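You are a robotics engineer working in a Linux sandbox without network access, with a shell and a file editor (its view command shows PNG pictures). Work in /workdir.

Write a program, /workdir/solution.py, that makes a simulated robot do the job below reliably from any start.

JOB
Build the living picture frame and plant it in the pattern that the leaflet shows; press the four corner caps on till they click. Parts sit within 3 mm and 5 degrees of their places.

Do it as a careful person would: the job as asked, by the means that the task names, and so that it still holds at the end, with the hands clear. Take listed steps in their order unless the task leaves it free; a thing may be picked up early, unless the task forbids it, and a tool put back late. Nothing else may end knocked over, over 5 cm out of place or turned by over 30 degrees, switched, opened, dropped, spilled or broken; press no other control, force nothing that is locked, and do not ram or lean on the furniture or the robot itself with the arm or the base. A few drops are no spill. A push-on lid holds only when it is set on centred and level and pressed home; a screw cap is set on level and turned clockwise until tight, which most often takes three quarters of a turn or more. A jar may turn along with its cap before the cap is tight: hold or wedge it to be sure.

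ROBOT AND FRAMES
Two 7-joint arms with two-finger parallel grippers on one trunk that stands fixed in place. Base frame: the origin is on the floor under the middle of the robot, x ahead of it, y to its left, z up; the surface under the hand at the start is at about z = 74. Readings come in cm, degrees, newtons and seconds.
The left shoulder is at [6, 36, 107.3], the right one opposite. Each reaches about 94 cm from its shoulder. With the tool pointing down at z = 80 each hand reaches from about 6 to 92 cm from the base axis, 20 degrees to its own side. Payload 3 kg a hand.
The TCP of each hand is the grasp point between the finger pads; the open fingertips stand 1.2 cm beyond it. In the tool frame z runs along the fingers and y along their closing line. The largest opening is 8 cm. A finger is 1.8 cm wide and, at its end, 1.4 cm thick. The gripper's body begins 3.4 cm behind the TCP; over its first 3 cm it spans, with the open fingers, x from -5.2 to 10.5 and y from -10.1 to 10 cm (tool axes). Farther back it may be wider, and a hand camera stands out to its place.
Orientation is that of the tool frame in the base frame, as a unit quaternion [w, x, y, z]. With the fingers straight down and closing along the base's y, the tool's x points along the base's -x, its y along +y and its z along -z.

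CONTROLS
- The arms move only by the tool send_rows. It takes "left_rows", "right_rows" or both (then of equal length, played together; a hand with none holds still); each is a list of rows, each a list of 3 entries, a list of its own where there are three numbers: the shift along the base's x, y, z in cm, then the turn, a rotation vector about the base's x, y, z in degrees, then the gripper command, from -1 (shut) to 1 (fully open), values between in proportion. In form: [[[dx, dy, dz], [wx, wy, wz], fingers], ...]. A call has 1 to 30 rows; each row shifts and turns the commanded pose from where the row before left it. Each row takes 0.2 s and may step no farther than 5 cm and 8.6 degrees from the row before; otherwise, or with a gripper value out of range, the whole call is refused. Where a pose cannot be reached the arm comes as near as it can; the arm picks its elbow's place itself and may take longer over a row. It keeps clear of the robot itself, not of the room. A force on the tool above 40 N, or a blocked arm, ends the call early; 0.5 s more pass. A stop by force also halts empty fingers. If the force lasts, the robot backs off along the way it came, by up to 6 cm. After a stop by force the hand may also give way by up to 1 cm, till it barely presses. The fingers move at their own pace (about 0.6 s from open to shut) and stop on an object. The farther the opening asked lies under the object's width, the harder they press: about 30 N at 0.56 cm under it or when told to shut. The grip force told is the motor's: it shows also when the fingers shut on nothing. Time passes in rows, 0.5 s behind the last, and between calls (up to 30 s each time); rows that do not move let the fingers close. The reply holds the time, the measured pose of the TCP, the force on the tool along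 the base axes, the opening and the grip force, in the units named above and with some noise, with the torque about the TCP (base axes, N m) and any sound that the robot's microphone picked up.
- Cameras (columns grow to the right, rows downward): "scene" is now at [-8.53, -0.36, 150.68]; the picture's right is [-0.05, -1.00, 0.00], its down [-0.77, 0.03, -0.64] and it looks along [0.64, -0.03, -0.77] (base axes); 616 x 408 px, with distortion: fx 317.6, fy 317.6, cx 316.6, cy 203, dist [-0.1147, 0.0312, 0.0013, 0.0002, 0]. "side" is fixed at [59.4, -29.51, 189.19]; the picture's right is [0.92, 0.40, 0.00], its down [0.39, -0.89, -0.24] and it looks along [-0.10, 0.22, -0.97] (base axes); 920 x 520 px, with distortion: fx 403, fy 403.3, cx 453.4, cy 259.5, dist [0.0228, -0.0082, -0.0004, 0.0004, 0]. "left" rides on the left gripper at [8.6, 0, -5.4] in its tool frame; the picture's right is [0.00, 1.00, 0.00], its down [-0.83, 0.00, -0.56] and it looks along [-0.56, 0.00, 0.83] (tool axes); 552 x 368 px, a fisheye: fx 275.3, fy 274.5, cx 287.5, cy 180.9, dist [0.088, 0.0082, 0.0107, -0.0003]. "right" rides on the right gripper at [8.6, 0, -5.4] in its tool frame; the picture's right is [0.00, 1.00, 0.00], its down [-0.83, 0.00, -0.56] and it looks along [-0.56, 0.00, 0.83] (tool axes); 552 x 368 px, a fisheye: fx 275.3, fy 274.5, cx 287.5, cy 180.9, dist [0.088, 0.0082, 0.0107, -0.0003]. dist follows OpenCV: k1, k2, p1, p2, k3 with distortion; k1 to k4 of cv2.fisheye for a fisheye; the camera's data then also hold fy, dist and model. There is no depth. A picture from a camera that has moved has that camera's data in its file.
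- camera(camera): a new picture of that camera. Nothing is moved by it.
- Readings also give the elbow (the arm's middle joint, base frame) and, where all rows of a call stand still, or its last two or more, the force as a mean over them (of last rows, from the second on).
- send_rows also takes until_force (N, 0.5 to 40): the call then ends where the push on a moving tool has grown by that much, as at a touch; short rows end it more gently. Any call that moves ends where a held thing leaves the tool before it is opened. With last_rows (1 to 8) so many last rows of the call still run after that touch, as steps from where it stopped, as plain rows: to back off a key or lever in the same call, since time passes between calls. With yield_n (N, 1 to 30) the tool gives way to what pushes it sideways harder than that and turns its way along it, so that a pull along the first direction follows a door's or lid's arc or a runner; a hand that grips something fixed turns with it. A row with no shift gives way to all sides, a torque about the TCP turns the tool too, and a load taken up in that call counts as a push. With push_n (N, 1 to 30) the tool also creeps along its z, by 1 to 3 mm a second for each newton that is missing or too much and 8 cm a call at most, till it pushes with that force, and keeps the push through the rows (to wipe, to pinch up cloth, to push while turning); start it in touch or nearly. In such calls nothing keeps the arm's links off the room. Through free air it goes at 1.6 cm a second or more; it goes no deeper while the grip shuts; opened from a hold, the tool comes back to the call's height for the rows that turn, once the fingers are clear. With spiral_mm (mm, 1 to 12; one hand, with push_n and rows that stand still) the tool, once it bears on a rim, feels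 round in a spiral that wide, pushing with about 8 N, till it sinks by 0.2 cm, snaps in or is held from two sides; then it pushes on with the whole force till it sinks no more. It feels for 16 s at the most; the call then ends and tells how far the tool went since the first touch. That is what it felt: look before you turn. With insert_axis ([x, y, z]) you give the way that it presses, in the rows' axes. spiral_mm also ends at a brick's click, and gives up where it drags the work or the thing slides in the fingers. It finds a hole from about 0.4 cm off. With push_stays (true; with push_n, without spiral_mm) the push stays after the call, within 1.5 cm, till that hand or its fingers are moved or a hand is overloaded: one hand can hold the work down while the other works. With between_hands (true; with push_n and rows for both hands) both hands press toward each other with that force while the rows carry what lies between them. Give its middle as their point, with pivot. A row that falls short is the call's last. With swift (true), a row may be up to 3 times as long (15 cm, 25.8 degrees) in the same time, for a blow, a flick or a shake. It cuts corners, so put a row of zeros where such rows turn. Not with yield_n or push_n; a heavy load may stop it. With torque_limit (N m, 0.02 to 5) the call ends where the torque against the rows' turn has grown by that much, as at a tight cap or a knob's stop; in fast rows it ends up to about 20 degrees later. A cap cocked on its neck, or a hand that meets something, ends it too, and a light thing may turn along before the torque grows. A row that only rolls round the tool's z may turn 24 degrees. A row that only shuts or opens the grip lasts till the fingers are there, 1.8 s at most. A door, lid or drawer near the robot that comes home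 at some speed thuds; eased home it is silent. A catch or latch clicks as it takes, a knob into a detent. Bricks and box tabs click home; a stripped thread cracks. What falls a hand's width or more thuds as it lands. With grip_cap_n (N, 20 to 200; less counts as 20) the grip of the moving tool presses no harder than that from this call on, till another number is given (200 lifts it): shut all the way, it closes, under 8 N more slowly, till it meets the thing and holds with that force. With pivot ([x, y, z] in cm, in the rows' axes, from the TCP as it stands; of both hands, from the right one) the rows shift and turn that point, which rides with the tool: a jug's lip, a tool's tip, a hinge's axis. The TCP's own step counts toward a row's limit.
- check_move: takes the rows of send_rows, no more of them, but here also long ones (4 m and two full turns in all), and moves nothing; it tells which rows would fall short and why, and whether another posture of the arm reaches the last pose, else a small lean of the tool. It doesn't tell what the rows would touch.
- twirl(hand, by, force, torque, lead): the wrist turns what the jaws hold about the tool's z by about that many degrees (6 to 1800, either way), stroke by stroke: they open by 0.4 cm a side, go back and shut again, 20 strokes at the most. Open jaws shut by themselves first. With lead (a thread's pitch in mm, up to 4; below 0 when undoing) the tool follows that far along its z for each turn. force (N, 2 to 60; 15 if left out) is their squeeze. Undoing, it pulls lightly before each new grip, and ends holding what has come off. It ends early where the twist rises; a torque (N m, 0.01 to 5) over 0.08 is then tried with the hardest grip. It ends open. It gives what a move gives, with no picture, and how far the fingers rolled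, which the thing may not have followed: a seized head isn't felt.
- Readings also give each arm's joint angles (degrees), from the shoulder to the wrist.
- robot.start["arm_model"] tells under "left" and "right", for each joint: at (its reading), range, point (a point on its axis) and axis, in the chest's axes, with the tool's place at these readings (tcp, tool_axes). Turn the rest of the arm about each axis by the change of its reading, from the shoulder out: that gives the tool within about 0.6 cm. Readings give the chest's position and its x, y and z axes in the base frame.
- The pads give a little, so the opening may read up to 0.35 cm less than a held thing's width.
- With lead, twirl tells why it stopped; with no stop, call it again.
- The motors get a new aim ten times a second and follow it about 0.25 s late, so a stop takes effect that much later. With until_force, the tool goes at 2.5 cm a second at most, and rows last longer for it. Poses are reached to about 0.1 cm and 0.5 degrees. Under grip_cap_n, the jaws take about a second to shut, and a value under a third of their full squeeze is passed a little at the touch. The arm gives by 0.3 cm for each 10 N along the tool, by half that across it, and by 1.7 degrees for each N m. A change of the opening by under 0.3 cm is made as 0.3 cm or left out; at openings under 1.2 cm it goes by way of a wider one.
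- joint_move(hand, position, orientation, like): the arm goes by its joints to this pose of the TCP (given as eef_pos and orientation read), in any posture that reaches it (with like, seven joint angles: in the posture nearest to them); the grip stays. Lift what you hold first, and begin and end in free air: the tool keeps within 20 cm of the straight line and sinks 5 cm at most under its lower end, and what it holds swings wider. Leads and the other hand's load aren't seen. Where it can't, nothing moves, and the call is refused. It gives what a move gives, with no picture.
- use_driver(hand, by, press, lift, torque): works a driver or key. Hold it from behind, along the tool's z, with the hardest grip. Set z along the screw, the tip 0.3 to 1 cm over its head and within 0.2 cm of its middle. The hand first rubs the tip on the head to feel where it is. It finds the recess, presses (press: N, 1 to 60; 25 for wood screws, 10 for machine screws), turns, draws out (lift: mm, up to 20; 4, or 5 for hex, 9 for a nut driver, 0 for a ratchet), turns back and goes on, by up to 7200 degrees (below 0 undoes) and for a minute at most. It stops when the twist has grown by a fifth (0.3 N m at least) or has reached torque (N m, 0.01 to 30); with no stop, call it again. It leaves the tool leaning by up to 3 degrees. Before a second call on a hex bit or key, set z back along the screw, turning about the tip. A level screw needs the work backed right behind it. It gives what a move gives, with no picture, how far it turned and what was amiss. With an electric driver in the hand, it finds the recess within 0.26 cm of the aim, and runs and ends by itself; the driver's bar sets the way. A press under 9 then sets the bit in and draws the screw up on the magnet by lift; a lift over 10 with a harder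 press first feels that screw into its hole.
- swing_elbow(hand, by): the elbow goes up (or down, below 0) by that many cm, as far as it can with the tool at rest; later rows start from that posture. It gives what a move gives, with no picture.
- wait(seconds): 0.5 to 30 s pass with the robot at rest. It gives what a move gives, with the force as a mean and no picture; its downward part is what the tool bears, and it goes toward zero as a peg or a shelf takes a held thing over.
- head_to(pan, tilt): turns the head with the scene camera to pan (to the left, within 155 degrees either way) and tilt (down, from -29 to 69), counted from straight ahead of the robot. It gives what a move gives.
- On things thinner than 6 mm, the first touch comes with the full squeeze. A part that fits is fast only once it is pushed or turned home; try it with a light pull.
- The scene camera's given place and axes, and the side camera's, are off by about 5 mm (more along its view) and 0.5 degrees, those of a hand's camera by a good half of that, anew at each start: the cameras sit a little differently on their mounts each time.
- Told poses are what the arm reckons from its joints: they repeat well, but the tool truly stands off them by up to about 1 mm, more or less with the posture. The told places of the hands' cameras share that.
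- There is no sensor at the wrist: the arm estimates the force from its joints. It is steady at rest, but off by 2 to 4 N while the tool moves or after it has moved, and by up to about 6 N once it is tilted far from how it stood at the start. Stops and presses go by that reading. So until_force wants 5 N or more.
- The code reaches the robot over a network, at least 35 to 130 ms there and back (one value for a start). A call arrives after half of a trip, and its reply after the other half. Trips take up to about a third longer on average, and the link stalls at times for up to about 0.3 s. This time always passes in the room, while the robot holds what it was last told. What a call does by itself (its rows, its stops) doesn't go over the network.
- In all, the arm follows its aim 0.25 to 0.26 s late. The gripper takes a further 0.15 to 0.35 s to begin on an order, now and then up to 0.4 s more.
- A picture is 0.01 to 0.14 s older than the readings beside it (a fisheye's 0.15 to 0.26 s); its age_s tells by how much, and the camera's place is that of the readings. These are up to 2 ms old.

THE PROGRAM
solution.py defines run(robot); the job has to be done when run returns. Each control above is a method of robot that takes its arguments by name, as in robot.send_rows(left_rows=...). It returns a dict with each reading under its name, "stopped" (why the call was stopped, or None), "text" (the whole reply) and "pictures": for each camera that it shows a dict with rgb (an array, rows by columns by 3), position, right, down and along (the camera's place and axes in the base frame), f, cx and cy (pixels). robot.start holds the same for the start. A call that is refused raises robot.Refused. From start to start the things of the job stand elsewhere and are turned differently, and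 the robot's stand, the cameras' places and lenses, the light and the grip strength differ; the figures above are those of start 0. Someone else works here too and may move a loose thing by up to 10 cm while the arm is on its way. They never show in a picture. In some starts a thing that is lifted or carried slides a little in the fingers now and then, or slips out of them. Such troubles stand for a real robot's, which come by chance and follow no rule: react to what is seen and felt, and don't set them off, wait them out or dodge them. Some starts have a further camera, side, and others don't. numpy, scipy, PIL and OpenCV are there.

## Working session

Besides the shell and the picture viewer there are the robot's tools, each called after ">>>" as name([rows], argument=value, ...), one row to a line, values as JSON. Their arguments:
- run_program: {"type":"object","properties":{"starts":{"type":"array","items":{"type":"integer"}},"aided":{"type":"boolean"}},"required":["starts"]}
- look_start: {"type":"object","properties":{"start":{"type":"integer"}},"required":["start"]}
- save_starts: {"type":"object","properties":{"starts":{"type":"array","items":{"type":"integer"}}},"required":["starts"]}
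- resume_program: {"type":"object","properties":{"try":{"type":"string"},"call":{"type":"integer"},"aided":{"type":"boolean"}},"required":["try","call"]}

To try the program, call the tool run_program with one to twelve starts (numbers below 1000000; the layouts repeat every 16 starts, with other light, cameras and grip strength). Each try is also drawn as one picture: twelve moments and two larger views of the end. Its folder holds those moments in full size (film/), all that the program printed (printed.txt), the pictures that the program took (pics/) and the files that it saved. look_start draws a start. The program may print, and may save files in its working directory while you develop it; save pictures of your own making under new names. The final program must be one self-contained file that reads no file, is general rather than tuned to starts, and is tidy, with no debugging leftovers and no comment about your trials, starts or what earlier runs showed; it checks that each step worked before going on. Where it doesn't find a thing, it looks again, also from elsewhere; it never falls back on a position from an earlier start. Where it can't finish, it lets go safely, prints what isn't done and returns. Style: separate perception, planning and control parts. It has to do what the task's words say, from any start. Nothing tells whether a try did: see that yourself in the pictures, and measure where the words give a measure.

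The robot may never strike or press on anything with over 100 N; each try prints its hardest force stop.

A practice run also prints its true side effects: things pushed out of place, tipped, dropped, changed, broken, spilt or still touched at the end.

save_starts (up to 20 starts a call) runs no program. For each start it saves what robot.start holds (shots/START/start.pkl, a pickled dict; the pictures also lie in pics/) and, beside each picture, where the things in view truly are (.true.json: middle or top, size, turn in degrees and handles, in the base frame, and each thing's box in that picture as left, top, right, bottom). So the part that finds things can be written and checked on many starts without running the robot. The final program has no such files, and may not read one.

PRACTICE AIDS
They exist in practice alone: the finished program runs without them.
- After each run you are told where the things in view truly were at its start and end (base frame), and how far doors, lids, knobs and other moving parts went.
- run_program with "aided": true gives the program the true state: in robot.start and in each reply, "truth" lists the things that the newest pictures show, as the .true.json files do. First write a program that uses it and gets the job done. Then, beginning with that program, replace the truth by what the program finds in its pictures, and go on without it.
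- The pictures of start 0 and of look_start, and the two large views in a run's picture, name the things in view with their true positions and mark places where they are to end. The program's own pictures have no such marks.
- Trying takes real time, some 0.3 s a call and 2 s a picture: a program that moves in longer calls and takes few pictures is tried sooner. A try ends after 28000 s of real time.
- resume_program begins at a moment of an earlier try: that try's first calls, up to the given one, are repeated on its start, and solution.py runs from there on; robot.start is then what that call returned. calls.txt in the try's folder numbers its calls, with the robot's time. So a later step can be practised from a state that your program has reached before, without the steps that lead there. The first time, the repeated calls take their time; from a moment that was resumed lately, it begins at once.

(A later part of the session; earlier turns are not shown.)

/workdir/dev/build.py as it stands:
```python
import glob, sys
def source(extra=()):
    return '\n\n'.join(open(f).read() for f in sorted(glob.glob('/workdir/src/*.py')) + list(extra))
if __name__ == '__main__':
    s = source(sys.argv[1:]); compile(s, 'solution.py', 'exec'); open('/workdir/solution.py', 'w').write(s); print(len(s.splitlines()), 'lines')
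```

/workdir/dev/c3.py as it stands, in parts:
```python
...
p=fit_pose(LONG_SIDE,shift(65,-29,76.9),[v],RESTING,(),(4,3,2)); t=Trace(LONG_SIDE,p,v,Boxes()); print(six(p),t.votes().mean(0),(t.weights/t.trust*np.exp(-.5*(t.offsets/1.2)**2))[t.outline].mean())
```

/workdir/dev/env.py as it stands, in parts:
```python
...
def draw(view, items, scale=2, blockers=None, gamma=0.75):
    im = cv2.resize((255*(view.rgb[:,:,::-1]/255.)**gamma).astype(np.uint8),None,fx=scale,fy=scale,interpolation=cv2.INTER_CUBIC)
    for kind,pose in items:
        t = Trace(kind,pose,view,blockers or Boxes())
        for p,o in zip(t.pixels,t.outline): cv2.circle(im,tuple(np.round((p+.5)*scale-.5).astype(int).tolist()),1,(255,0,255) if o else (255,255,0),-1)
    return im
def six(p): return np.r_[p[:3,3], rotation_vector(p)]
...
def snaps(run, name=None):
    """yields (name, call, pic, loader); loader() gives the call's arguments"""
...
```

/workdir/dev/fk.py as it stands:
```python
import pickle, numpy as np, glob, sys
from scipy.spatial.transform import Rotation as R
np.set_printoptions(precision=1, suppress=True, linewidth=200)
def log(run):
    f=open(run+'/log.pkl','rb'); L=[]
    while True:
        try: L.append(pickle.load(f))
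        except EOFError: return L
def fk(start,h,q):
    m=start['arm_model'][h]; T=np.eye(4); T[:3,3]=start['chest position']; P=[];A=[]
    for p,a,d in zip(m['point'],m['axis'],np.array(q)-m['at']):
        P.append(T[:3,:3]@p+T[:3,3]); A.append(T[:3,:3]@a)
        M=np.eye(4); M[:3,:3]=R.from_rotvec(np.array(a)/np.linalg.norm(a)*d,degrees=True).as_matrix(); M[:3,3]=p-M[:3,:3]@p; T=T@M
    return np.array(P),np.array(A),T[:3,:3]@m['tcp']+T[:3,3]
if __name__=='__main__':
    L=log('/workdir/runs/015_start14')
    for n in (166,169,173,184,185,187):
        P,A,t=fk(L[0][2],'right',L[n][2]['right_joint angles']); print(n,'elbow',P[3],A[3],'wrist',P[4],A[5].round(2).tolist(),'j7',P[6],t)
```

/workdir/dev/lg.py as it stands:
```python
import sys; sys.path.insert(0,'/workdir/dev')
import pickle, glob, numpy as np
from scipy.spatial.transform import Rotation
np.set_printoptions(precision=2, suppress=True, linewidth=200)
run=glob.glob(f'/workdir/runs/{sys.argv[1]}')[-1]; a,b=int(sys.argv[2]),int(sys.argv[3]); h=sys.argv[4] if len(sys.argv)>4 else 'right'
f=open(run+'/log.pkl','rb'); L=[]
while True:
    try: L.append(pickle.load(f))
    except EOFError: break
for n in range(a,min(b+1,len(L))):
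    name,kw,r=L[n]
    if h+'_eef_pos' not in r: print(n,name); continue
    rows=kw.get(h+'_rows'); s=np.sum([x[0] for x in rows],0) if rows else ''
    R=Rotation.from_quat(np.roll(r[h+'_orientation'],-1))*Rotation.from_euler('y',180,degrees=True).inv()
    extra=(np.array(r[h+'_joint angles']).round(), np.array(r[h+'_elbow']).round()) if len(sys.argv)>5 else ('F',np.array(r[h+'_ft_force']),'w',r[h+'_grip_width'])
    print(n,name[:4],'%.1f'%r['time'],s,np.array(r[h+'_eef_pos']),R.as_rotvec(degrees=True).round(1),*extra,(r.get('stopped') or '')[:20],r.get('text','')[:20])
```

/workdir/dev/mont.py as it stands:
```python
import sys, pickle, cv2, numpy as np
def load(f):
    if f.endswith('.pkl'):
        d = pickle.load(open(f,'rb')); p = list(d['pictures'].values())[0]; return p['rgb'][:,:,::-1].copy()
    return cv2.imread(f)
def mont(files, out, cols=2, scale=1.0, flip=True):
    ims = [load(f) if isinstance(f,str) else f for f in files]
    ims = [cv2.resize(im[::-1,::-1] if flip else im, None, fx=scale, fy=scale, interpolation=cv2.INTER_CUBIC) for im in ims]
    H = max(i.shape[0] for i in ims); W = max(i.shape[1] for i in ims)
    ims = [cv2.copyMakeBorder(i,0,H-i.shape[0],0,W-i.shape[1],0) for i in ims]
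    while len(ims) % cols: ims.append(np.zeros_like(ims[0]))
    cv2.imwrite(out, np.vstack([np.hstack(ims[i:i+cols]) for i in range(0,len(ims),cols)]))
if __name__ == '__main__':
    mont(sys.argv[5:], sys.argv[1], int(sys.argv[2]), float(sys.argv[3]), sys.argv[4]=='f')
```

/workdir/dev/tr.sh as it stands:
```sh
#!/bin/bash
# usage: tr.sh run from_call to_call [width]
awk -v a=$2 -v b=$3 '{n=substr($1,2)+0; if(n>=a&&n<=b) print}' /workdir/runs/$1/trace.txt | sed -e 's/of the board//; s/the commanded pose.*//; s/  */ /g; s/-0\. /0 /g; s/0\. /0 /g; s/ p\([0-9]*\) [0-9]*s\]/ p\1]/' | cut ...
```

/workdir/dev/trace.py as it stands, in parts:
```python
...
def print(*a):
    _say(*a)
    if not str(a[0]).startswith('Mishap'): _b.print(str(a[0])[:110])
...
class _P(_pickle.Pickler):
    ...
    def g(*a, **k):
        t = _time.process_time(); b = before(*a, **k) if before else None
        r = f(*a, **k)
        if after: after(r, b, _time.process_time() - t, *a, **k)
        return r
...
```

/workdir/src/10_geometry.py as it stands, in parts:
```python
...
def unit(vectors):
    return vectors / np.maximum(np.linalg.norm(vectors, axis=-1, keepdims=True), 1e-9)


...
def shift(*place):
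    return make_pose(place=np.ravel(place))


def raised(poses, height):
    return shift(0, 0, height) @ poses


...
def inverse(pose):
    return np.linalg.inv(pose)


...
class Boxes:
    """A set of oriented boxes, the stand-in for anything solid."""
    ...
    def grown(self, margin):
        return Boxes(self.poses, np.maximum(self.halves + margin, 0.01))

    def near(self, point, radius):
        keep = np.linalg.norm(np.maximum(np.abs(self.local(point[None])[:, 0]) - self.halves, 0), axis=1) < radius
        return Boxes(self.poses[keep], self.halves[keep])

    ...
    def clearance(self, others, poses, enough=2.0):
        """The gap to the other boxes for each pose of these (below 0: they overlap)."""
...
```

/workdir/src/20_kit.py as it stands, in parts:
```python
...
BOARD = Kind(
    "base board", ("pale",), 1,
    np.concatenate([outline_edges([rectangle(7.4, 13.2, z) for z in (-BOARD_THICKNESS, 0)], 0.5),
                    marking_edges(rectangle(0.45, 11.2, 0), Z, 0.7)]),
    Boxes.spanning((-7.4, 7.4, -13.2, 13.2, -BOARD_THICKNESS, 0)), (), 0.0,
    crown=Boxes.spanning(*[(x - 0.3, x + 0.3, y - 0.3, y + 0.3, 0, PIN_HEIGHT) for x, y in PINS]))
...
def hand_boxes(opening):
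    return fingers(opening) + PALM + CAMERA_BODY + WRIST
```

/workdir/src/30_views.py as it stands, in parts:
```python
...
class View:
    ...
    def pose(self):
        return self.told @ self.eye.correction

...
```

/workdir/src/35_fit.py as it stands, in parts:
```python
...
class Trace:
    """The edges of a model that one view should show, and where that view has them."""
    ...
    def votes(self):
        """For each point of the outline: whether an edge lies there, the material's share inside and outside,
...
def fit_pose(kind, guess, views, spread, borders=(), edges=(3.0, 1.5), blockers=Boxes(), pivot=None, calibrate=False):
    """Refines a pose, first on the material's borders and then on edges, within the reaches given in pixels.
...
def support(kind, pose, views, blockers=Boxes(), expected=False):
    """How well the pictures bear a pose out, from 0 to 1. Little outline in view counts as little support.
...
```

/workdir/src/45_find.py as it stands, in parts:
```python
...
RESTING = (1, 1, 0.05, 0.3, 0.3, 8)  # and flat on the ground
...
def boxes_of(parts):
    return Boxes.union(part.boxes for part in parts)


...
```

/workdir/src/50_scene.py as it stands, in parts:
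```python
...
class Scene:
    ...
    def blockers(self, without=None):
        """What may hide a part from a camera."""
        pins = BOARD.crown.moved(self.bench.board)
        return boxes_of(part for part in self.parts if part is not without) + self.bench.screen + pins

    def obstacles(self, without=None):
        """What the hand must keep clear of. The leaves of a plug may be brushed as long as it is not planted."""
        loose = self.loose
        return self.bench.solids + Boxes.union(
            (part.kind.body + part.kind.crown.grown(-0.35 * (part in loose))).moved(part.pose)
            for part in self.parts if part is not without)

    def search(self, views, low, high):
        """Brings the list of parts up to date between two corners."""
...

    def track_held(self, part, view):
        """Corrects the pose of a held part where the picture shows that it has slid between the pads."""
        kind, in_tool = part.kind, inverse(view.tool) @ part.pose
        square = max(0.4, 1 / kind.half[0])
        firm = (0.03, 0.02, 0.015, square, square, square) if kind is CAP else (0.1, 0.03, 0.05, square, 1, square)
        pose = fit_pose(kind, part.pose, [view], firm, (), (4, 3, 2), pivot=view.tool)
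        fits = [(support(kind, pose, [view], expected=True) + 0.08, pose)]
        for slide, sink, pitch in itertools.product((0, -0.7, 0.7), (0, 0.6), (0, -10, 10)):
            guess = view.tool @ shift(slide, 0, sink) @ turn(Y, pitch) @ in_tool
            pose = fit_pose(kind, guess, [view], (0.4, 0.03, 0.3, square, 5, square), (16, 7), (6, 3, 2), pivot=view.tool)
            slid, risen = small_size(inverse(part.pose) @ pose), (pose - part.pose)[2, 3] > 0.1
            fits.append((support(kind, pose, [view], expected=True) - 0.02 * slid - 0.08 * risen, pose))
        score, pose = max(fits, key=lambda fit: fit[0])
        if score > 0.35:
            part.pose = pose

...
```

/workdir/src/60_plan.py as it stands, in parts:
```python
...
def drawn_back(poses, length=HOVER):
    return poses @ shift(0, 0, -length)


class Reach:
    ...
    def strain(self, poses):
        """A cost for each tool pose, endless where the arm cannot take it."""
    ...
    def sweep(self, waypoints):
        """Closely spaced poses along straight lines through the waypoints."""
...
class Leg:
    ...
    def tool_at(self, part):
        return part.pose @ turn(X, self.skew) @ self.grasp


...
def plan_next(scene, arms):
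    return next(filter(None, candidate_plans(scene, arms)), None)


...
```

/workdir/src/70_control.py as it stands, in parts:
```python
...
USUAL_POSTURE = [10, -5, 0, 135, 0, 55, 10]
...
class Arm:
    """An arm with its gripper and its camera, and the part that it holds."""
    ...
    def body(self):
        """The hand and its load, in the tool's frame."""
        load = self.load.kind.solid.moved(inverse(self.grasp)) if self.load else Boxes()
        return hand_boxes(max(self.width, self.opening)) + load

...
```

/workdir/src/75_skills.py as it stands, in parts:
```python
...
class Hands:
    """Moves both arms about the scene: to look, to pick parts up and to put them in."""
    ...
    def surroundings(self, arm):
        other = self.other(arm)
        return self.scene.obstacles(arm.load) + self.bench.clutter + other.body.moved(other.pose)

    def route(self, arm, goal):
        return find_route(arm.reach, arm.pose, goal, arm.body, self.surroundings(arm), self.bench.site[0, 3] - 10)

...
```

```bash
cd /workdir/dev && cat > k2.py <<'EOF'
from env import *
D=pickle.load(open('/tmp/kin.pkl','rb'))
P=np.array([d[3] for d in D]); Q=np.array([d[4] for d in D]); E=np.array([d[5] for d in D]); S=np.array([d[6] for d in D])
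out=drawn_back(P,20.7)[:,:3,3]-S; z=P[:,:3,2]
axial=(out*z).sum(-1); s=np.hypot(axial,np.sqrt((out*out).sum(-1)-axial**2)-8.8)
w=out-8.8*unit(out-axial[:,None]*z)
elev=np.degrees(np.arcsin(w[:,2]/s))
a_s=np.degrees(np.arccos(np.clip((32.66**2+s*s-39.3**2)/(2*32.66*s),-1,1))); a_w=np.degrees(np.arccos(np.clip((39.3**2+s*s-32.66**2)/(2*39.3*s),-1,1)))
upper=elev+a_s
rad=unit(w*(1,1,0))
tp=np.degrees(np.arctan2(-z[:,2],(z*rad).sum(1)))
j6=tp-(a_w-elev+12.1)
ok=np.abs(Q[:,2])<15
r=(E-S); ru=np.degrees(np.arctan2(r[:,2],(r*rad).sum(1)))
print('upper err',np.percentile((ru-upper)[ok],[1,10,50,90,99]))
print('j6 err',np.percentile((Q[:,5]-j6)[ok],[1,10,50,90,99]))
print('j6 pred',np.percentile(j6,[0,.2,1,5,10,50,90,99]))
print('upper',np.percentile(upper,[0,1,10,50,80,90,95,99,100]))
R=np.array([d[2]=='right' for d in D])
for lo,hi in ((0,70),(70,85),(85,95),(95,100),(100,105),(105,110),(110,120),(120,150)):
    m=R&(upper>=lo)&(upper<hi)&(np.abs(Q[:,2])<45)
    if m.any(): print(lo,hi,m.sum(),'elbow y - wrist y>0? ',np.percentile(E[m,1]-np.minimum(w[m,1]*32.66*np.cos(np.radians(upper[m])).clip(0)/np.hypot(w[m,0],w[m,1]),0),[0,1,10,50]).round(1),'j3',np.percentile(Q[m,2],[0,5,50,95,100]).round())
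for i in np.argsort(j6)[:14]: print(D[i][:3],P[i,:3,3].round(),round(j6[i]),Q[i].round())
EOF
python3 k2.py
```

```text
upper err [-0.66 -0.27 -0.07  0.04  0.18]
j6 err [-0.24 -0.07  0.11  0.78  3.6 ]
j6 pred [-33.39 -21.8   -4.03  11.76  18.43  39.94  61.6   84.9 ]
upper [  1.72  12.99  23.99  46.13  60.77  72.89  89.58 117.71 124.89]
0 70 1664 elbow y - wrist y>0?  [-41.5 -38.1 -35.3 -28.9] j3 [-45. -17.  -0.  17.  45.]
70 85 98 elbow y - wrist y>0?  [-38.4 -37.7 -36.2 -34.9] j3 [-44. -37.  -7.   5.  15.]
85 95 17 elbow y - wrist y>0?  [-40.  -40.  -39.3 -37.2] j3 [-29. -27.  -7.   7.   8.]
95 100 3 elbow y - wrist y>0?  [-39.5 -39.5 -39.2 -37.8] j3 [-24. -23. -12.   4.   5.]
100 105 2 elbow y - wrist y>0?  [-46.7 -46.6 -46.  -43.1] j3 [-34. -33. -27. -20. -19.]
105 110 1 elbow y - wrist y>0?  [-47.8 -47.8 -47.8 -47.8] j3 [-34. -34. -34. -34. -34.]
110 120 47 elbow y - wrist y>0?  [-47.6 -47.4 -40.2 -37.7] j3 [-31. -25.  -7.  18.  41.]
120 150 16 elbow y - wrist y>0?  [-51.1 -50.4 -45.8 -40.7] j3 [-32. -25. -10.  10.  39.]
('013_start15', 342, 'right') [48. -1. 81.] -33 [ 23.  27.  14. 130. 119.  27. -76.]
('013_start15', 347, 'right') [47. -5. 84.] -29 [ 20.  17.  14. 138. 112.  28. -70.]
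('013_start15', 340, 'right') [48. -2. 85.] -29 [ 22.  18.  15. 134. 114.  24. -69.]
('020_start46', 173, 'right') [50.  2. 92.] -27 [   2.   26.   45.  141.   24.  -29. -125.]
('013_start15', 341, 'right') [48. -1. 86.] -25 [ 23.  19.  16. 133. 110.  22. -62.]
('020_start46', 185, 'right') [47. -1. 97.] -24 [ -19.   13.   63.  152.   16.  -24. -114.]
('015_start15', 486, 'left') [52. 37. 78.] -23 [ 20.  24. -15. 138. 117.  16. -88.]
('/013_start3', 169, 'left') [43.  1. 92.] -21 [ 80.   4. -37. 143. 106.  26. -50.]
('013_start15', 337, 'right') [48. -2. 91.] -19 [ 22.   9.  17. 137. 102.  22. -52.]
('013_start15', 333, 'right') [48. -1. 92.] -17 [ 22.  10.  17. 136. 100.  24. -50.]
('/013_start2', 200, 'left') [47.  1. 93.] -17 [ 66.   8. -28. 138. 101.  29. -47.]
('020_start41', 256, 'right') [ 60. -20.  77.] -16 [ 57.  43. -36. 135.  -7. -13.  55.]
('/015_start3', 172, 'right') [45. -4. 92.] -15 [124.  35. -87. 145. -76.  -3.  36.]
('020_start47', 627, 'left') [52. 37. 79.] -15 [  9.  22.  -5. 139. 102.  14. -76.]
```

```bash
cd /workdir && cat > dev/ex7.py <<'EOF'
def _run(robot):
    arm = Arm(robot, 'right')
    def show(tag, r): _b.print(tag, np.round(r['right_joint angles']), np.round(r['right_elbow']), np.round(r['right_eef_pos'],1), r.get('time'), r.get('stopped'), [l[:150] for l in r.get('text','').splitlines() if not l.startswith(('left_', 'right_', 'chest', 'head', 'time'))])
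    show('start', robot.start)
    for by in (25, 25):
        try: show('swing', robot.swing_elbow(hand='right', by=by))
        except robot.Refused as e: _b.print('refused', e)
    for pos in ([50, -64, 100], [50, -46, 99]):
        try: show('joint', robot.joint_move(hand='right', position=pos, orientation=[0, 0, 1, 0], like=USUAL_POSTURE))
        except robot.Refused as e: _b.print('refused', str(e)[:300])
EOF
python3 dev/build.py dev/trace.py dev/ex7.py; head -3 runs/020_start46/calls.txt; sed -n '184,188p' runs/020_start46/calls.txt | cut -c1-150
```

```text
2402 lines
1 2.7 s send_rows
2 5.7 s send_rows
3 7.0 s wait
184 310.2 s send_rows
185 312.0 s send_rows
186 314.4 s send_rows
187 315.6 s send_rows
188 316.6 s send_rows
```

>>> resume_program(try="020_start46", call=186, aided=true)

```text
start 46: the program ran to its end; ended at 325 s after 5 calls; force stops 1, the hardest at 40 N; side effects: lp short0 is still touched; picture: runs/021_start46/film.png
truly, at the start (base frame, cm): long frame side middle [65.0, -19.0, 76.9], turned 0.0 degrees; short frame side middle [65.5, -47.8, 75.0], turned -171.0 degrees; long frame side middle [65.0, -24.5, 76.9], turned 0.0 degrees; short frame side middle [68.2, -34.5, 76.9], turned -90.0 degrees; long divider middle [51.5, 0.5, 76.8], turned -90.0 degrees; short divider middle [54.5, -31.0, 76.6], turned 0.0 degrees; short divider middle [54.5, -35.5, 76.6], turned 0.0 degrees; short divider middle [54.5, -40.0, 76.6], turned 0.0 degrees; purple echeveria plug middle [67.6, 27.5, 77.8], turned 139.0 degrees; blue echeveria plug middle [75.8, 29.7, 77.8], turned -154.0 degrees; golden sedum plug middle [73.9, 19.4, 77.9], turned 120.0 degrees; houseleek plug middle [73.5, 40.5, 77.8], turned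 166.0 degrees; houseleek plug middle [85.0, 27.1, 77.8], turned 126.0 degrees; golden sedum plug middle [49.9, 47.0, 77.6], turned -117.0 degrees; blue echeveria plug middle [83.6, 35.3, 77.8], turned 28.0 degrees; purple echeveria plug middle [80.9, 46.5, 77.6], turned 137.0 degrees
truly, at the end (base frame, cm): long frame side middle [60.5, 0.5, 78.1], turned 90.0 degrees; short frame side middle [53.9, 0.1, 91.1], turned -44.0 degrees; long frame side middle [73.4, 0.5, 78.1], turned 90.0 degrees; short frame side middle [67.1, 12.8, 78.1], turned 180.0 degrees; long divider middle [51.5, 0.5, 76.8], turned -90.0 degrees; short divider middle [54.5, -31.0, 76.6], turned 0.0 degrees; short divider middle [54.5, -35.5, 76.6], turned 0.0 degrees; short divider middle [54.5, -40.0, 76.6], turned 0.0 degrees; purple echeveria plug middle [67.6, 27.5, 77.8], turned 139.0 degrees; blue echeveria plug middle [75.8, 29.7, 77.8], turned -154.0 degrees; golden sedum plug middle [73.9, 19.4, 77.9], turned 120.0 degrees; houseleek plug middle [73.5, 40.5, 77.8], turned 166.0 degrees; houseleek plug middle [85.0, 27.1, 77.8], turned 126.0 degrees; golden sedum plug middle [49.9, 47.0, 77.6], turned -117.0 degrees; blue echeveria plug middle [83.6, 35.3, 77.8], turned 28.0 degrees; purple echeveria plug middle [80.9, 46.5, 77.6], turned 137.0 degrees
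start [-112.   29.  129.  166.   -6.   -6. -117.] [  8. -48. 137.] [ 47.6 -17.4 102.9] 314.4 stopped in row 9 (right hand): the arm was blocked (forearm on something outside); the commanded pose is now the measured one ["right joints allow a turn about the tool's z of: [300.0, -150.0]", 'the right forearm leant on something, up to 46 N', 'stops so far: 1', 'stopped in row 9 (right hand): the arm was blocked (forearm on something outside); the commanded pose is now the measured one']
swing [-118.   24.  150.  157.   75.   -0. -181.] [  7. -44. 139.] [ 47.6 -17.4 102.9] 316.7 None ['right hand out of reach, approached as far as the arm can: row 1', 'the right forearm leant on something, up to 13 N', 'stops so far: 1']
swing [-130.   22.  162.  156.   82.    4. -186.] [  5. -41. 139.] [ 47.6 -17.5 102.9] 317.9 None ['right hand out of reach, approached as far as the arm can: row 1', 'stops so far: 1']
joint [-52.   4.  36. 133.  21.  42. -70.] [ 15. -40. 138.] [ 57.  -47.8  96.4] 322.1 stopped (right hand): the force on the tool passed its limit at 40 N (the readings are from after the stop); the commanded pose is now the measured one ['stops so far: 2, the hardest at 40 N', 'stopped (right hand): the force on the tool passed its limit at 40 N (the readings are from after the stop); the commanded pose is now the measured on']
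joint [  6. -11. -19. 143.  -4.  47.  -9.] [  8. -38. 140.] [ 50. -46.  99.] 324.5 None ['stops so far: 2, the hardest at 40 N']
```

```bash
cd /workdir && sed -n 60,200p dev/env.py; cat dev/ed.py; python3 dev/lg.py 020_start46 159 163 left j | cut -c1-170;  python3 dev/lg.py 020_start46 159 163 left | cut -c1-170; dev/tr.sh 020_start41 200 212
```

```text
    return out

import io
def snaps(run, name=None):
    """yields (name, call, pic, loader); loader() gives the call's arguments"""
    run='/workdir/runs/'+run; f=open(run+'/snaps.pkl','rb')
    fs=sorted(glob.glob(run+'/pics/*.png'),key=lambda f:int(os.path.basename(f).split('_')[0])); fs=[x for x in fs if not os.path.basename(x).startswith('000_')]
    class U(pickle.Unpickler):
        def persistent_load(s,p):
            if p[0]=='class': return globals()[p[1]]
            if p[0]=='kind': return {k.name:k for k in KINDS+(BOARD,)}[p[1]]
            e=Eye(); e.correction=np.array(p[3]); e.mat_colour=np.array(p[4]); x=fs[p[1]-1]
            d=json.load(open(x[:-3]+'json')); d['rgb']=cv2.imread(x)[:,:,::-1]; v=View(d,e,*p[2]); v.pic=p[1]; v.file=x; return v
    while True:
        try: n,c,p,b=pickle.load(f)
        except EOFError: return
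        if name is None or n==name: yield n,c,p,(lambda b=b: U(io.BytesIO(b)).load())
def ed(f, *pairs):
    p='/workdir/'+(f if '/' in f else 'src/'+f+'.py'); s=open(p).read()
    for a,b in zip(pairs[::2],pairs[1::2]):
        assert s.count(a)==1,(f,s.count(a),a[:80]); s=s.replace(a,b)
    open(p,'w').write(s)
def between(f,a,b,new):
    p='/workdir/'+(f if '/' in f else 'src/'+f+'.py'); s=open(p).read(); assert s.count(a)==1,(f,s.count(a),a); i=s.index(a); j=s.index(b,i+1) if b else len(s)
    open(p,'w').write(s[:i]+new+s[j:])
159 wait 263.5  [ 36.95  38.02 103.11] [-0.1 -0.1 -0.1] [  7. -43. -10. 163.  -8.  60.   3.] [ -9.  39. 136.]  
160 camera
161 send 266.2 [0. 0. 0.] [ 36.95  38.02 103.11] [-0.1 -0.1 -0.1] [  7. -43. -10. 163.  -8.  60.   3.] [ -9.  39. 136.]  
162 send 268.6 [0. 0. 0.] [ 36.95  38.02 103.11] [-0.1 -0.1 -0.1] [  7. -43. -10. 163.  -8.  60.   3.] [ -9.  39. 136.]  
163 send 275.2  [ 36.94  38.01 103.12] [-0.1 -0.2 -0.1] [  7. -43. -10. 163.  -8.  60.   3.] [ -9.  39. 136.]  
159 wait 263.5  [ 36.95  38.02 103.11] [-0.1 -0.1 -0.1] F [ 1.2 -1.7  0.8] w 7.96  
160 camera
161 send 266.2 [0. 0. 0.] [ 36.95  38.02 103.11] [-0.1 -0.1 -0.1] F [ 1.2 -1.7  0.7] w 7.96  
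162 send 268.6 [0. 0. 0.] [ 36.95  38.02 103.11] [-0.1 -0.1 -0.1] F [ 1.1 -1.8  0.6] w 7.96  
163 send 275.2  [ 36.94  38.01 103.12] [-0.1 -0.2 -0.1] F [ 1.7 -1.7  1. ] w 7.96  
[200 p43] held [-0.01 0.02 0 0.06 -0.13 0.13] sup 0.65
[202 p43] rise 0.02 [0.04 0.23] F [-0.5 -0.9 1. ]
[208 p44] board [ 0.01 0.03 -0.01] 0.73 [-0.08 0.02 0.05]
[208 p44] examine True 1 [-0.03 0.1 -0.01] [0.1 0.37]
[208 p44] PLAN 0.3s short side [81.5, -45.2, 76.7] t10 -> short side at x 0.0, y -12.3 r c1.5 o4.2 k0 g[0.7, 0.0, 0.9] yaw 60>-0 tilt 10>0
[208 p44] Mishap: there is no free way for the right hand.
[209 p44] PLAN 0.4s short side [81.5, -45.2, 76.7] t10 -> short side at x 0.0, y -12.3 r c2.1 o4.2 k0 g[-1.9, 0.0, 0.9] yaw 61>-0 tilt 5>10
[212 p45] track True [ 0.04 0.02 -0.02 -0.09 0.01 -0.28] sup 0.80
```

```bash
cd /workdir/dev && cat > k3.py <<'EOF'
from env import *
from fk import log
class Rb:
    def __init__(s,L,n): s.start={**L[0][2],**L[n][2]}
def at(run,call):
    L=log('/workdir/runs/'+run); n=max(i for i in range(call+1) if 'right_eef_pos' in L[i][2])
    rb=Rb(L,n); arms=[Arm(rb,'left'),Arm(rb,'right')]
    sc=[ld for nm,c,p,ld in snaps(run,'plan') if c<=call][-1]()[0]
    return sc,arms,Hands(arms,sc)
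if __name__=='__main__':
  for run,call in (('020_start46',160),('020_start41',208)):
    sc,arms,h=at(run,call); p=plan_next(sc,arms); leg=p.legs[0]; arm=leg.arm; arm.opening=leg.opening
    goal=drawn_back(leg.tool_at(p.part)); ob=h.surroundings(arm); print(run,goal[:3,3],sc.bench.mat,arm.width,h.route(arm,goal) is not None)
    path=arm.reach.sweep([arm.pose,raised(arm.pose,3),raised(goal,arm.pose[2,3]+3-goal[2,3]),goal]); g=arm.body.clearance(ob,path,2.5)
    print(g[:3],g[-14:],np.isfinite(arm.reach.strain(path)).all())
    print(hand_boxes(leg.opening).clearance(sc.obstacles(p.part),goal[None]))
EOF
python3 k3.py
```

```text
020_start46 [ 64.1 -48.1  82.8] [-21.1  34.9 -44.9  45.1] 2.96 False
[2.5 2.5 2.5] [ 2.5  2.5  2.5  2.5  2.2  1.2  0.2  0.2  0.2  0.2  0.2  0.2  0.2 -0.2] True
[0.2]
020_start41 [ 81.9 -45.9  84.1] [-21.1  34.4 -44.9  44.9] 2.96 False
[2.5 2.5 2.5] [2.5 2.5 2.5 2.5 2.5 2.5 2.5 1.9 1.  1.  1.  1.  1.  0.9] True
[1.]
```

```bash
cd /workdir && dev/tr.sh 020_start41 80 135 190
```

```text
[87 p25] pattern ['purple', 'blue', 'gold', 'green', 'green', 'gold', 'blue', 'purple']
[87 p25] mat [-21.12 34.38 -44.88 44.88]
[87 p25] hole 2.08
[87 p25] hole 1.69
[87 p25] hole 0.96
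[87 p25] search 17.0s dropped [] new ['long side [70.0, -19.0, 76.9] t0', 'long side [70.0, -24.5, 76.9] t0', 'short divider [59.5, -31.0, 76.6] t0', 'short divider [59.5, -35.5, 76.6] t0', 
[87 p25] search 6.9s dropped [] new ['purple plug [76.1, 21.4, 76.4] t0', 'gold plug [83.3, 32.5, 76.4] t0', 'gold plug [73.2, 37.8, 76.4] t0', 'green plug [61.5, 22.4, 76.4] t0', 'purple pl
[87 p25] PLAN 1.5s long side [70.0, -24.5, 76.9] t0 -> long side at x 6.5, y 0.0 r c2.9 o3.3 k0 g[-7.2, 0.0, 0.9] yaw -0>90 tilt 10>10
[91 p26] track True [ 0.68 0.03 -0.02 0.01 -0.05 -0.12] sup 0.59
[91 p26] Mishap: the long side lies otherwise than planned for.
[93 p26] PLAN 1.4s long side [70.0, -19.0, 76.9] t0 -> long side at x 6.5, y 0.0 r c3.0 o3.3 k0 g[7.2, -0.0, 0.9] yaw -0>90 tilt 10>10
[96 p27] track True [-0.63 -0.02 -0.03 0 -0.08 -0.05] sup 0.61
[96 p27] Mishap: the long side lies otherwise than planned for.
[98 p27] PLAN 1.3s long side [70.7, -24.5, 76.9] t0 -> long side at x 6.5, y 0.0 r c3.7 o3.3 k0 g[-5.8, 0.0, 0.9] yaw -0>90 tilt 10>10
[101 p28] track True [-0.55 -0.01 -0.01 -0.02 0.01 -0.06] sup 0.70
[101 p28] Mishap: the long side lies otherwise than planned for.
[103 p28] PLAN 1.4s long side [70.1, -24.5, 76.9] t0 -> long side at x 6.5, y 0.0 r c3.6 o3.3 k0 g[-10.0, 0.0, 0.9] yaw -0>90 tilt 10>10
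[107 p29] track True [-0.09 0.01 -0.02 0.01 -0.07 0.07] sup 0.71
[112 p29] hold 1.98
[118 p30] held [-0.03 0.03 0.01 -0.02 -0.25 0.24] sup 0.53
[118 p30] board [-0.08 0.54 0.14] 0.76 [0 0 0.]
[122 p30] lined [-0.02 -0.02] [-0.15 -0.04 0.15]
[125 p31] held [0 0.02 0 -0.01 -0.34 0.1 ] sup 0.72
[126 p31] spiral stopped in row 4 (right hand): it sank and bears again, or is held from two sides; 
[126 p31] !! [] stopped in row 4 (right hand): it sank and bears again, or is held from two sides; 
[126 p31] rise 1.14 [ 0.18 -0.47] F [1.6 0.3 0.9]
[130 p32] held [ 0.31 0 1.67 0.02 -4.5 -0.1 ] sup 0.75
[130 p32] rise 0.25 [ 0.24 -0.52] F [-1.6 0.6 0 ]
```

```bash
cd /workdir/dev && cat > k4.py <<'EOF'
from env import *
ims=[]
for n,c,p,ld in snaps('020_start41'):
    if n=='track' and p==26:
        sc,part,view=ld(); bl=sc.blockers(part).near(part.place,20)
        ims.append(draw(view,[(part.kind,part.pose)],2,bl))
        for along in (0,-.6,.6):
            f=fit_pose(part.kind,part.pose@shift(along,0,0),[view],RESTING,(14,8,5),(4,3,2),bl); print(along,six(inverse(part.pose)@f),support(part.kind,f,[view],bl,True), Trace(part.kind,f,view,bl).votes()[:,3].sum())
        print(support(part.kind,part.pose,[view],bl,True))
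    if n=='board_in' and p==30:
        sc,views,board,unsure=ld(); view=views[0]
        ims.append(draw(view,[(BOARD,board)],2,unsure))
        m=sc.assembly; bl=boxes_of(sc.loose).grown(.25)+unsure
        for sp,r in (((0.06, 0.06, 0.01, 0.02, 0.02, 0.12),(4,3,2)),((0.4, 0.4, 0.01, 0.02, 0.02, 1.5),(9,6,4,3,2))):
            f=fit_pose(m,board,views,sp,(),r,bl); print(six(inverse(board)@f),support(m,f,views,bl,True),Trace(m,f,view,bl).votes()[:,3].sum())
cv2.imwrite('/tmp/a.png',np.vstack(ims))
EOF
python3 k4.py
```

```text
0 [ 0.67  0.04 -0.02  0.01 -0.04 -0.1 ] 0.5878002430135046 24.0
-0.6 [ 0.67  0.03 -0.01  0.01 -0.04 -0.11] 0.5883342169019985 24.0
0.6 [ 0.68  0.03 -0.02  0.01 -0.05 -0.12] 0.5905216748559493 24.0
0.5975139959114694
[-0.04  0.01  0.    0.    0.    0.05] 0.704930081209182 62.0
[-0.08  0.54  0.   -0.    0.    0.14] 0.7583559488763449 61.0
```

View /tmp/a.png

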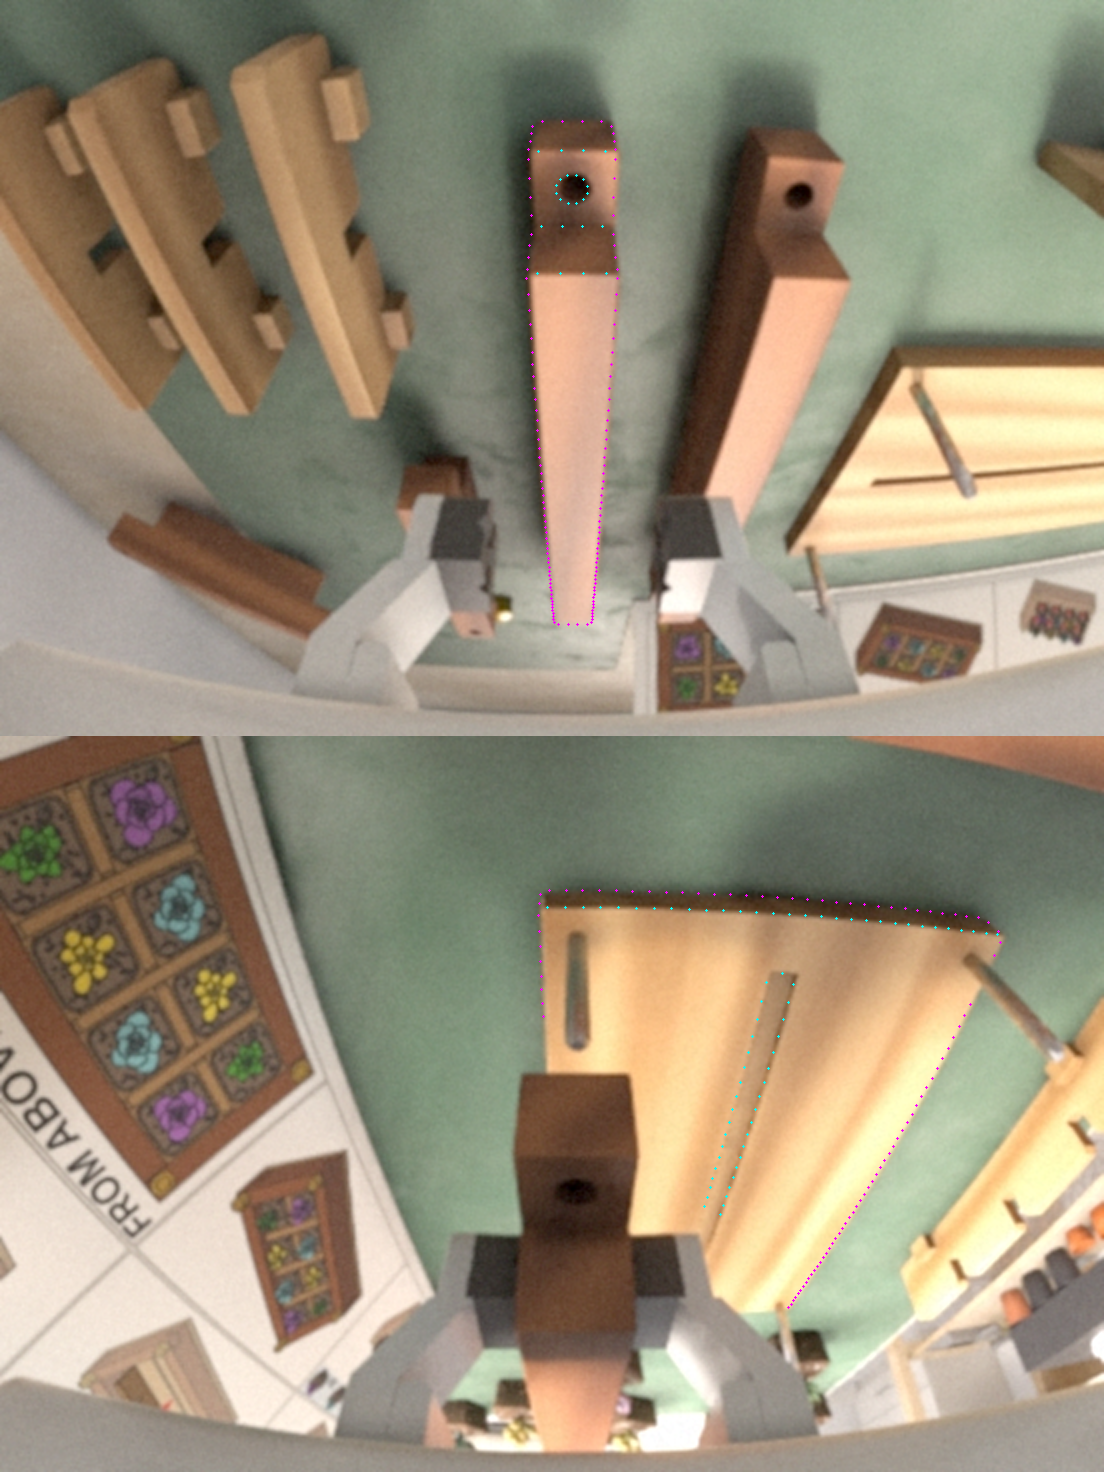

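```bash
cd /workdir/dev && cat > anom.py <<'EOF'
import sys,re,glob,numpy as np
for run in sorted(sum([glob.glob(f'/workdir/runs/{p}*') for p in sys.argv[1:]],[])):
    out=[]
    for l in open(run+'/trace.txt'):
        m=re.match(r'\[(\d+) p(\d+) \d+s\]\s+(board|track|held|examine|spiral|Mishap:|PLAN \S+ None|unwind|CRASH|Traceback)(.*)',l)
        if not m: continue
        c,p,k,rest=m.groups(); v=re.search(r'\[([^\]]*)\]',rest); v=np.array(v.group(1).split(),float) if v and k in('board','track','held') else None
        tag=f'{c}/p{p} '
        if k=='board':
            if 'None' in rest: out.append(tag+'board None '+rest.split()[1])
            elif np.abs(v[:2]).max()>.2 or abs(v[2])>.5: out.append(tag+f'board {v.tolist()}')
        elif k=='track':
            if 'False' in rest: out.append(tag+'track False '+rest.split()[-1])
            elif np.abs(v[:3]).max()>.3: out.append(tag+f'track {v[:3].round(1).tolist()}')
        elif k=='held':
            if np.abs(v[:3]).max()>.3 or abs(v[4])>4: out.append(tag+f'held {v[[0,2,4]].round(1).tolist()} {rest.split()[-1]}')
        elif k=='examine':
            if 'False' in rest: out.append(tag+'examine False')
        elif k=='Mishap:': out.append(tag+'M:'+rest.replace('the ','').replace(' of board','')[:48])
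        else: out.append(tag+k)
    print(run[-11:],'|','; '.join(out))
EOF
python3 anom.py 019 020_start3 020_start41 020_start45 020_start47 | cut -c1-2500
```

```text
/019_start0 | 38/p6 Traceback
020_start37 | 205/p39 board None 0.34; 205/p39 M: board is not where it was.; 223/p42 examine False; 387/p61 held [1.2, 0.1, 1.0] 0.66; 440/p69 held [1.1, 0.1, 0.8] 0.66; 469/p73 examine False; 471/p73 unwind; 522/p80 examine False; 572/p87 examine False; 575/p88 examine False; 616/p94 held [-0.4, 0.2, 5.3] 0.67
020_start38 | 214/p39 spiral; 399/p60 held [1.3, 0.2, 2.1] 0.70; 431/p65 M: something new lies by plug.; 444/p68 unwind; 611/p90 examine False
020_start41 | 91/p26 track [0.7, 0.0, -0.0]; 91/p26 M: long side lies otherwise than planned for.; 96/p27 track [-0.6, -0.0, -0.0]; 96/p27 M: long side lies otherwise than planned for.; 101/p28 track [-0.6, -0.0, -0.0]; 101/p28 M: long side lies otherwise than planned for.; 118/p30 board [-0.08, 0.54, 0.14]; 126/p31 spiral; 130/p32 held [0.3, 1.7, -4.5] 0.75; 139/p34 track [0.6, -0.0, -0.0]; 139/p34 M: long side lies otherwise than planned for.; 144/p35 track [-0.6, 0.0, -0.0]; 144/p35 M: long side lies otherwise than planned for.; 149/p36 track [0.6, 0.0, 0.1]; 149/p36 M: long side lies otherwise than planned for.; 164/p38 board [0.01, -0.44, -0.03]; 208/p44 M: there is no free way for right hand.; 252/p50 board None 0.24; 252/p50 M: board is not where it was.; 261/p50 unwind; 326/p62 held [-0.5, 0.4, 0.6] 0.76; 332/p62 spiral; 351/p64 held [0.3, -0.2, 8.4] 0.71; 357/p64 spiral; 367/p64 PLAN 5.2s None; 553/p93 spiral; 562/p95 board [-0.28, 0.01, -0.81]; 586/p98 examine False; 590/p99 examine False; 643/p107 M: something new lies by plug.; 670/p113 board None 0.51; 670/p113 M: board is not where it was.; 689/p117 examine False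; 717/p123 board None 0.53; 717/p123 M: board is not where it was.; 737/p127 examine False; 764/p133 board None 0.50; 764/p133 M: board is not where it was.; 783/p137 examine False
020_start45 | 178/p35 board [-0.14, -0.36, -0.06]; 186/p36 spiral; 194/p37 examine False; 197/p38 examine False; 200/p39 examine False; 200/p39 M: short side at x 0.0, y -12.3 does not sit in it; 388/p62 held [-0.7, 0.2, 2.2] 0.52; 414/p66 held [-0.9, 0.2, 2.6] 0.53; 420/p67 M: right arm did not get through: stopped in row 1; 423/p67 M: right arm did not get through: stopped in row 3; 426/p67 M: right arm did not get through: stopped in row 2; 429/p67 M: right arm did not get through: stopped in row 4; 432/p67 M: right arm did not get through: stopped in row 2
020_start47 | 129/p28 spiral; 206/p39 board None 0.34; 206/p39 M: board is not where it was.; 227/p43 examine False; 262/p49 spiral; 364/p58 held [-0.7, -0.0, -0.3] 0.66; 390/p62 held [-0.7, 0.0, 1.1] 0.53; 442/p70 held [-0.7, -0.0, 0.0] 0.56; 507/p78 M: plug slipped out of fingers.; 673/p100 unwind
```

```bash
cd /workdir/dev && cat > sv.py <<'EOF'
"""sv.py run:kind:pic ... -> /tmp/a.png, the snapshot's prior pose drawn"""
from env import *
def get(run,kind,pic):
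    return [ld for n,c,p,ld in snaps(run,kind) if p==pic][-1]()
if __name__=='__main__':
  ims=[]
  for a in sys.argv[1:]:
    run,kind,pic=a.split(':'); run=run if '_' in run else '020_start'+run; A=get(run,kind,int(pic)); sc=A[0]
    if kind=='board_in':
        views,board=A[1:3]; un=A[3] if len(A)>3 else Boxes(); bl=boxes_of(p for p in sc.parts if p in sc.loose or not p.kind.is_slat).grown(.25)+un
        im=draw(views[0],[(sc.assembly,board)],2,bl)
    elif kind in('track','track_held'): im=draw(A[2],[(A[1].kind,A[1].pose)],2,sc.blockers(A[1]) if kind=='track' else Boxes())
    elif kind=='examine': im=draw(A[3][-1],[(A[1].kind,A[4]@A[1].pose)],2,sc.blockers(A[2]).grown(-.05))
    else: im=draw(A[2],[(p.kind,p.pose) for p in sc.parts],2)
    im=cv2.resize(im,None,fx=.7,fy=.7,interpolation=cv2.INTER_AREA); cv2.putText(im,a,(5,20),0,.6,(255,255,255),2); ims.append(im)
  ims+=[ims[0]*0]*(len(ims)%2)
  cv2.imwrite('/tmp/a.png',np.vstack([np.hstack(ims[i:i+2]) for i in range(0,len(ims),2)]))
EOF
python3 sv.py 37:board_in:39 41:board_in:50 41:board_in:113 45:board_in:35 37:track_held:61 45:track_held:66
```

```text
(no output)
```

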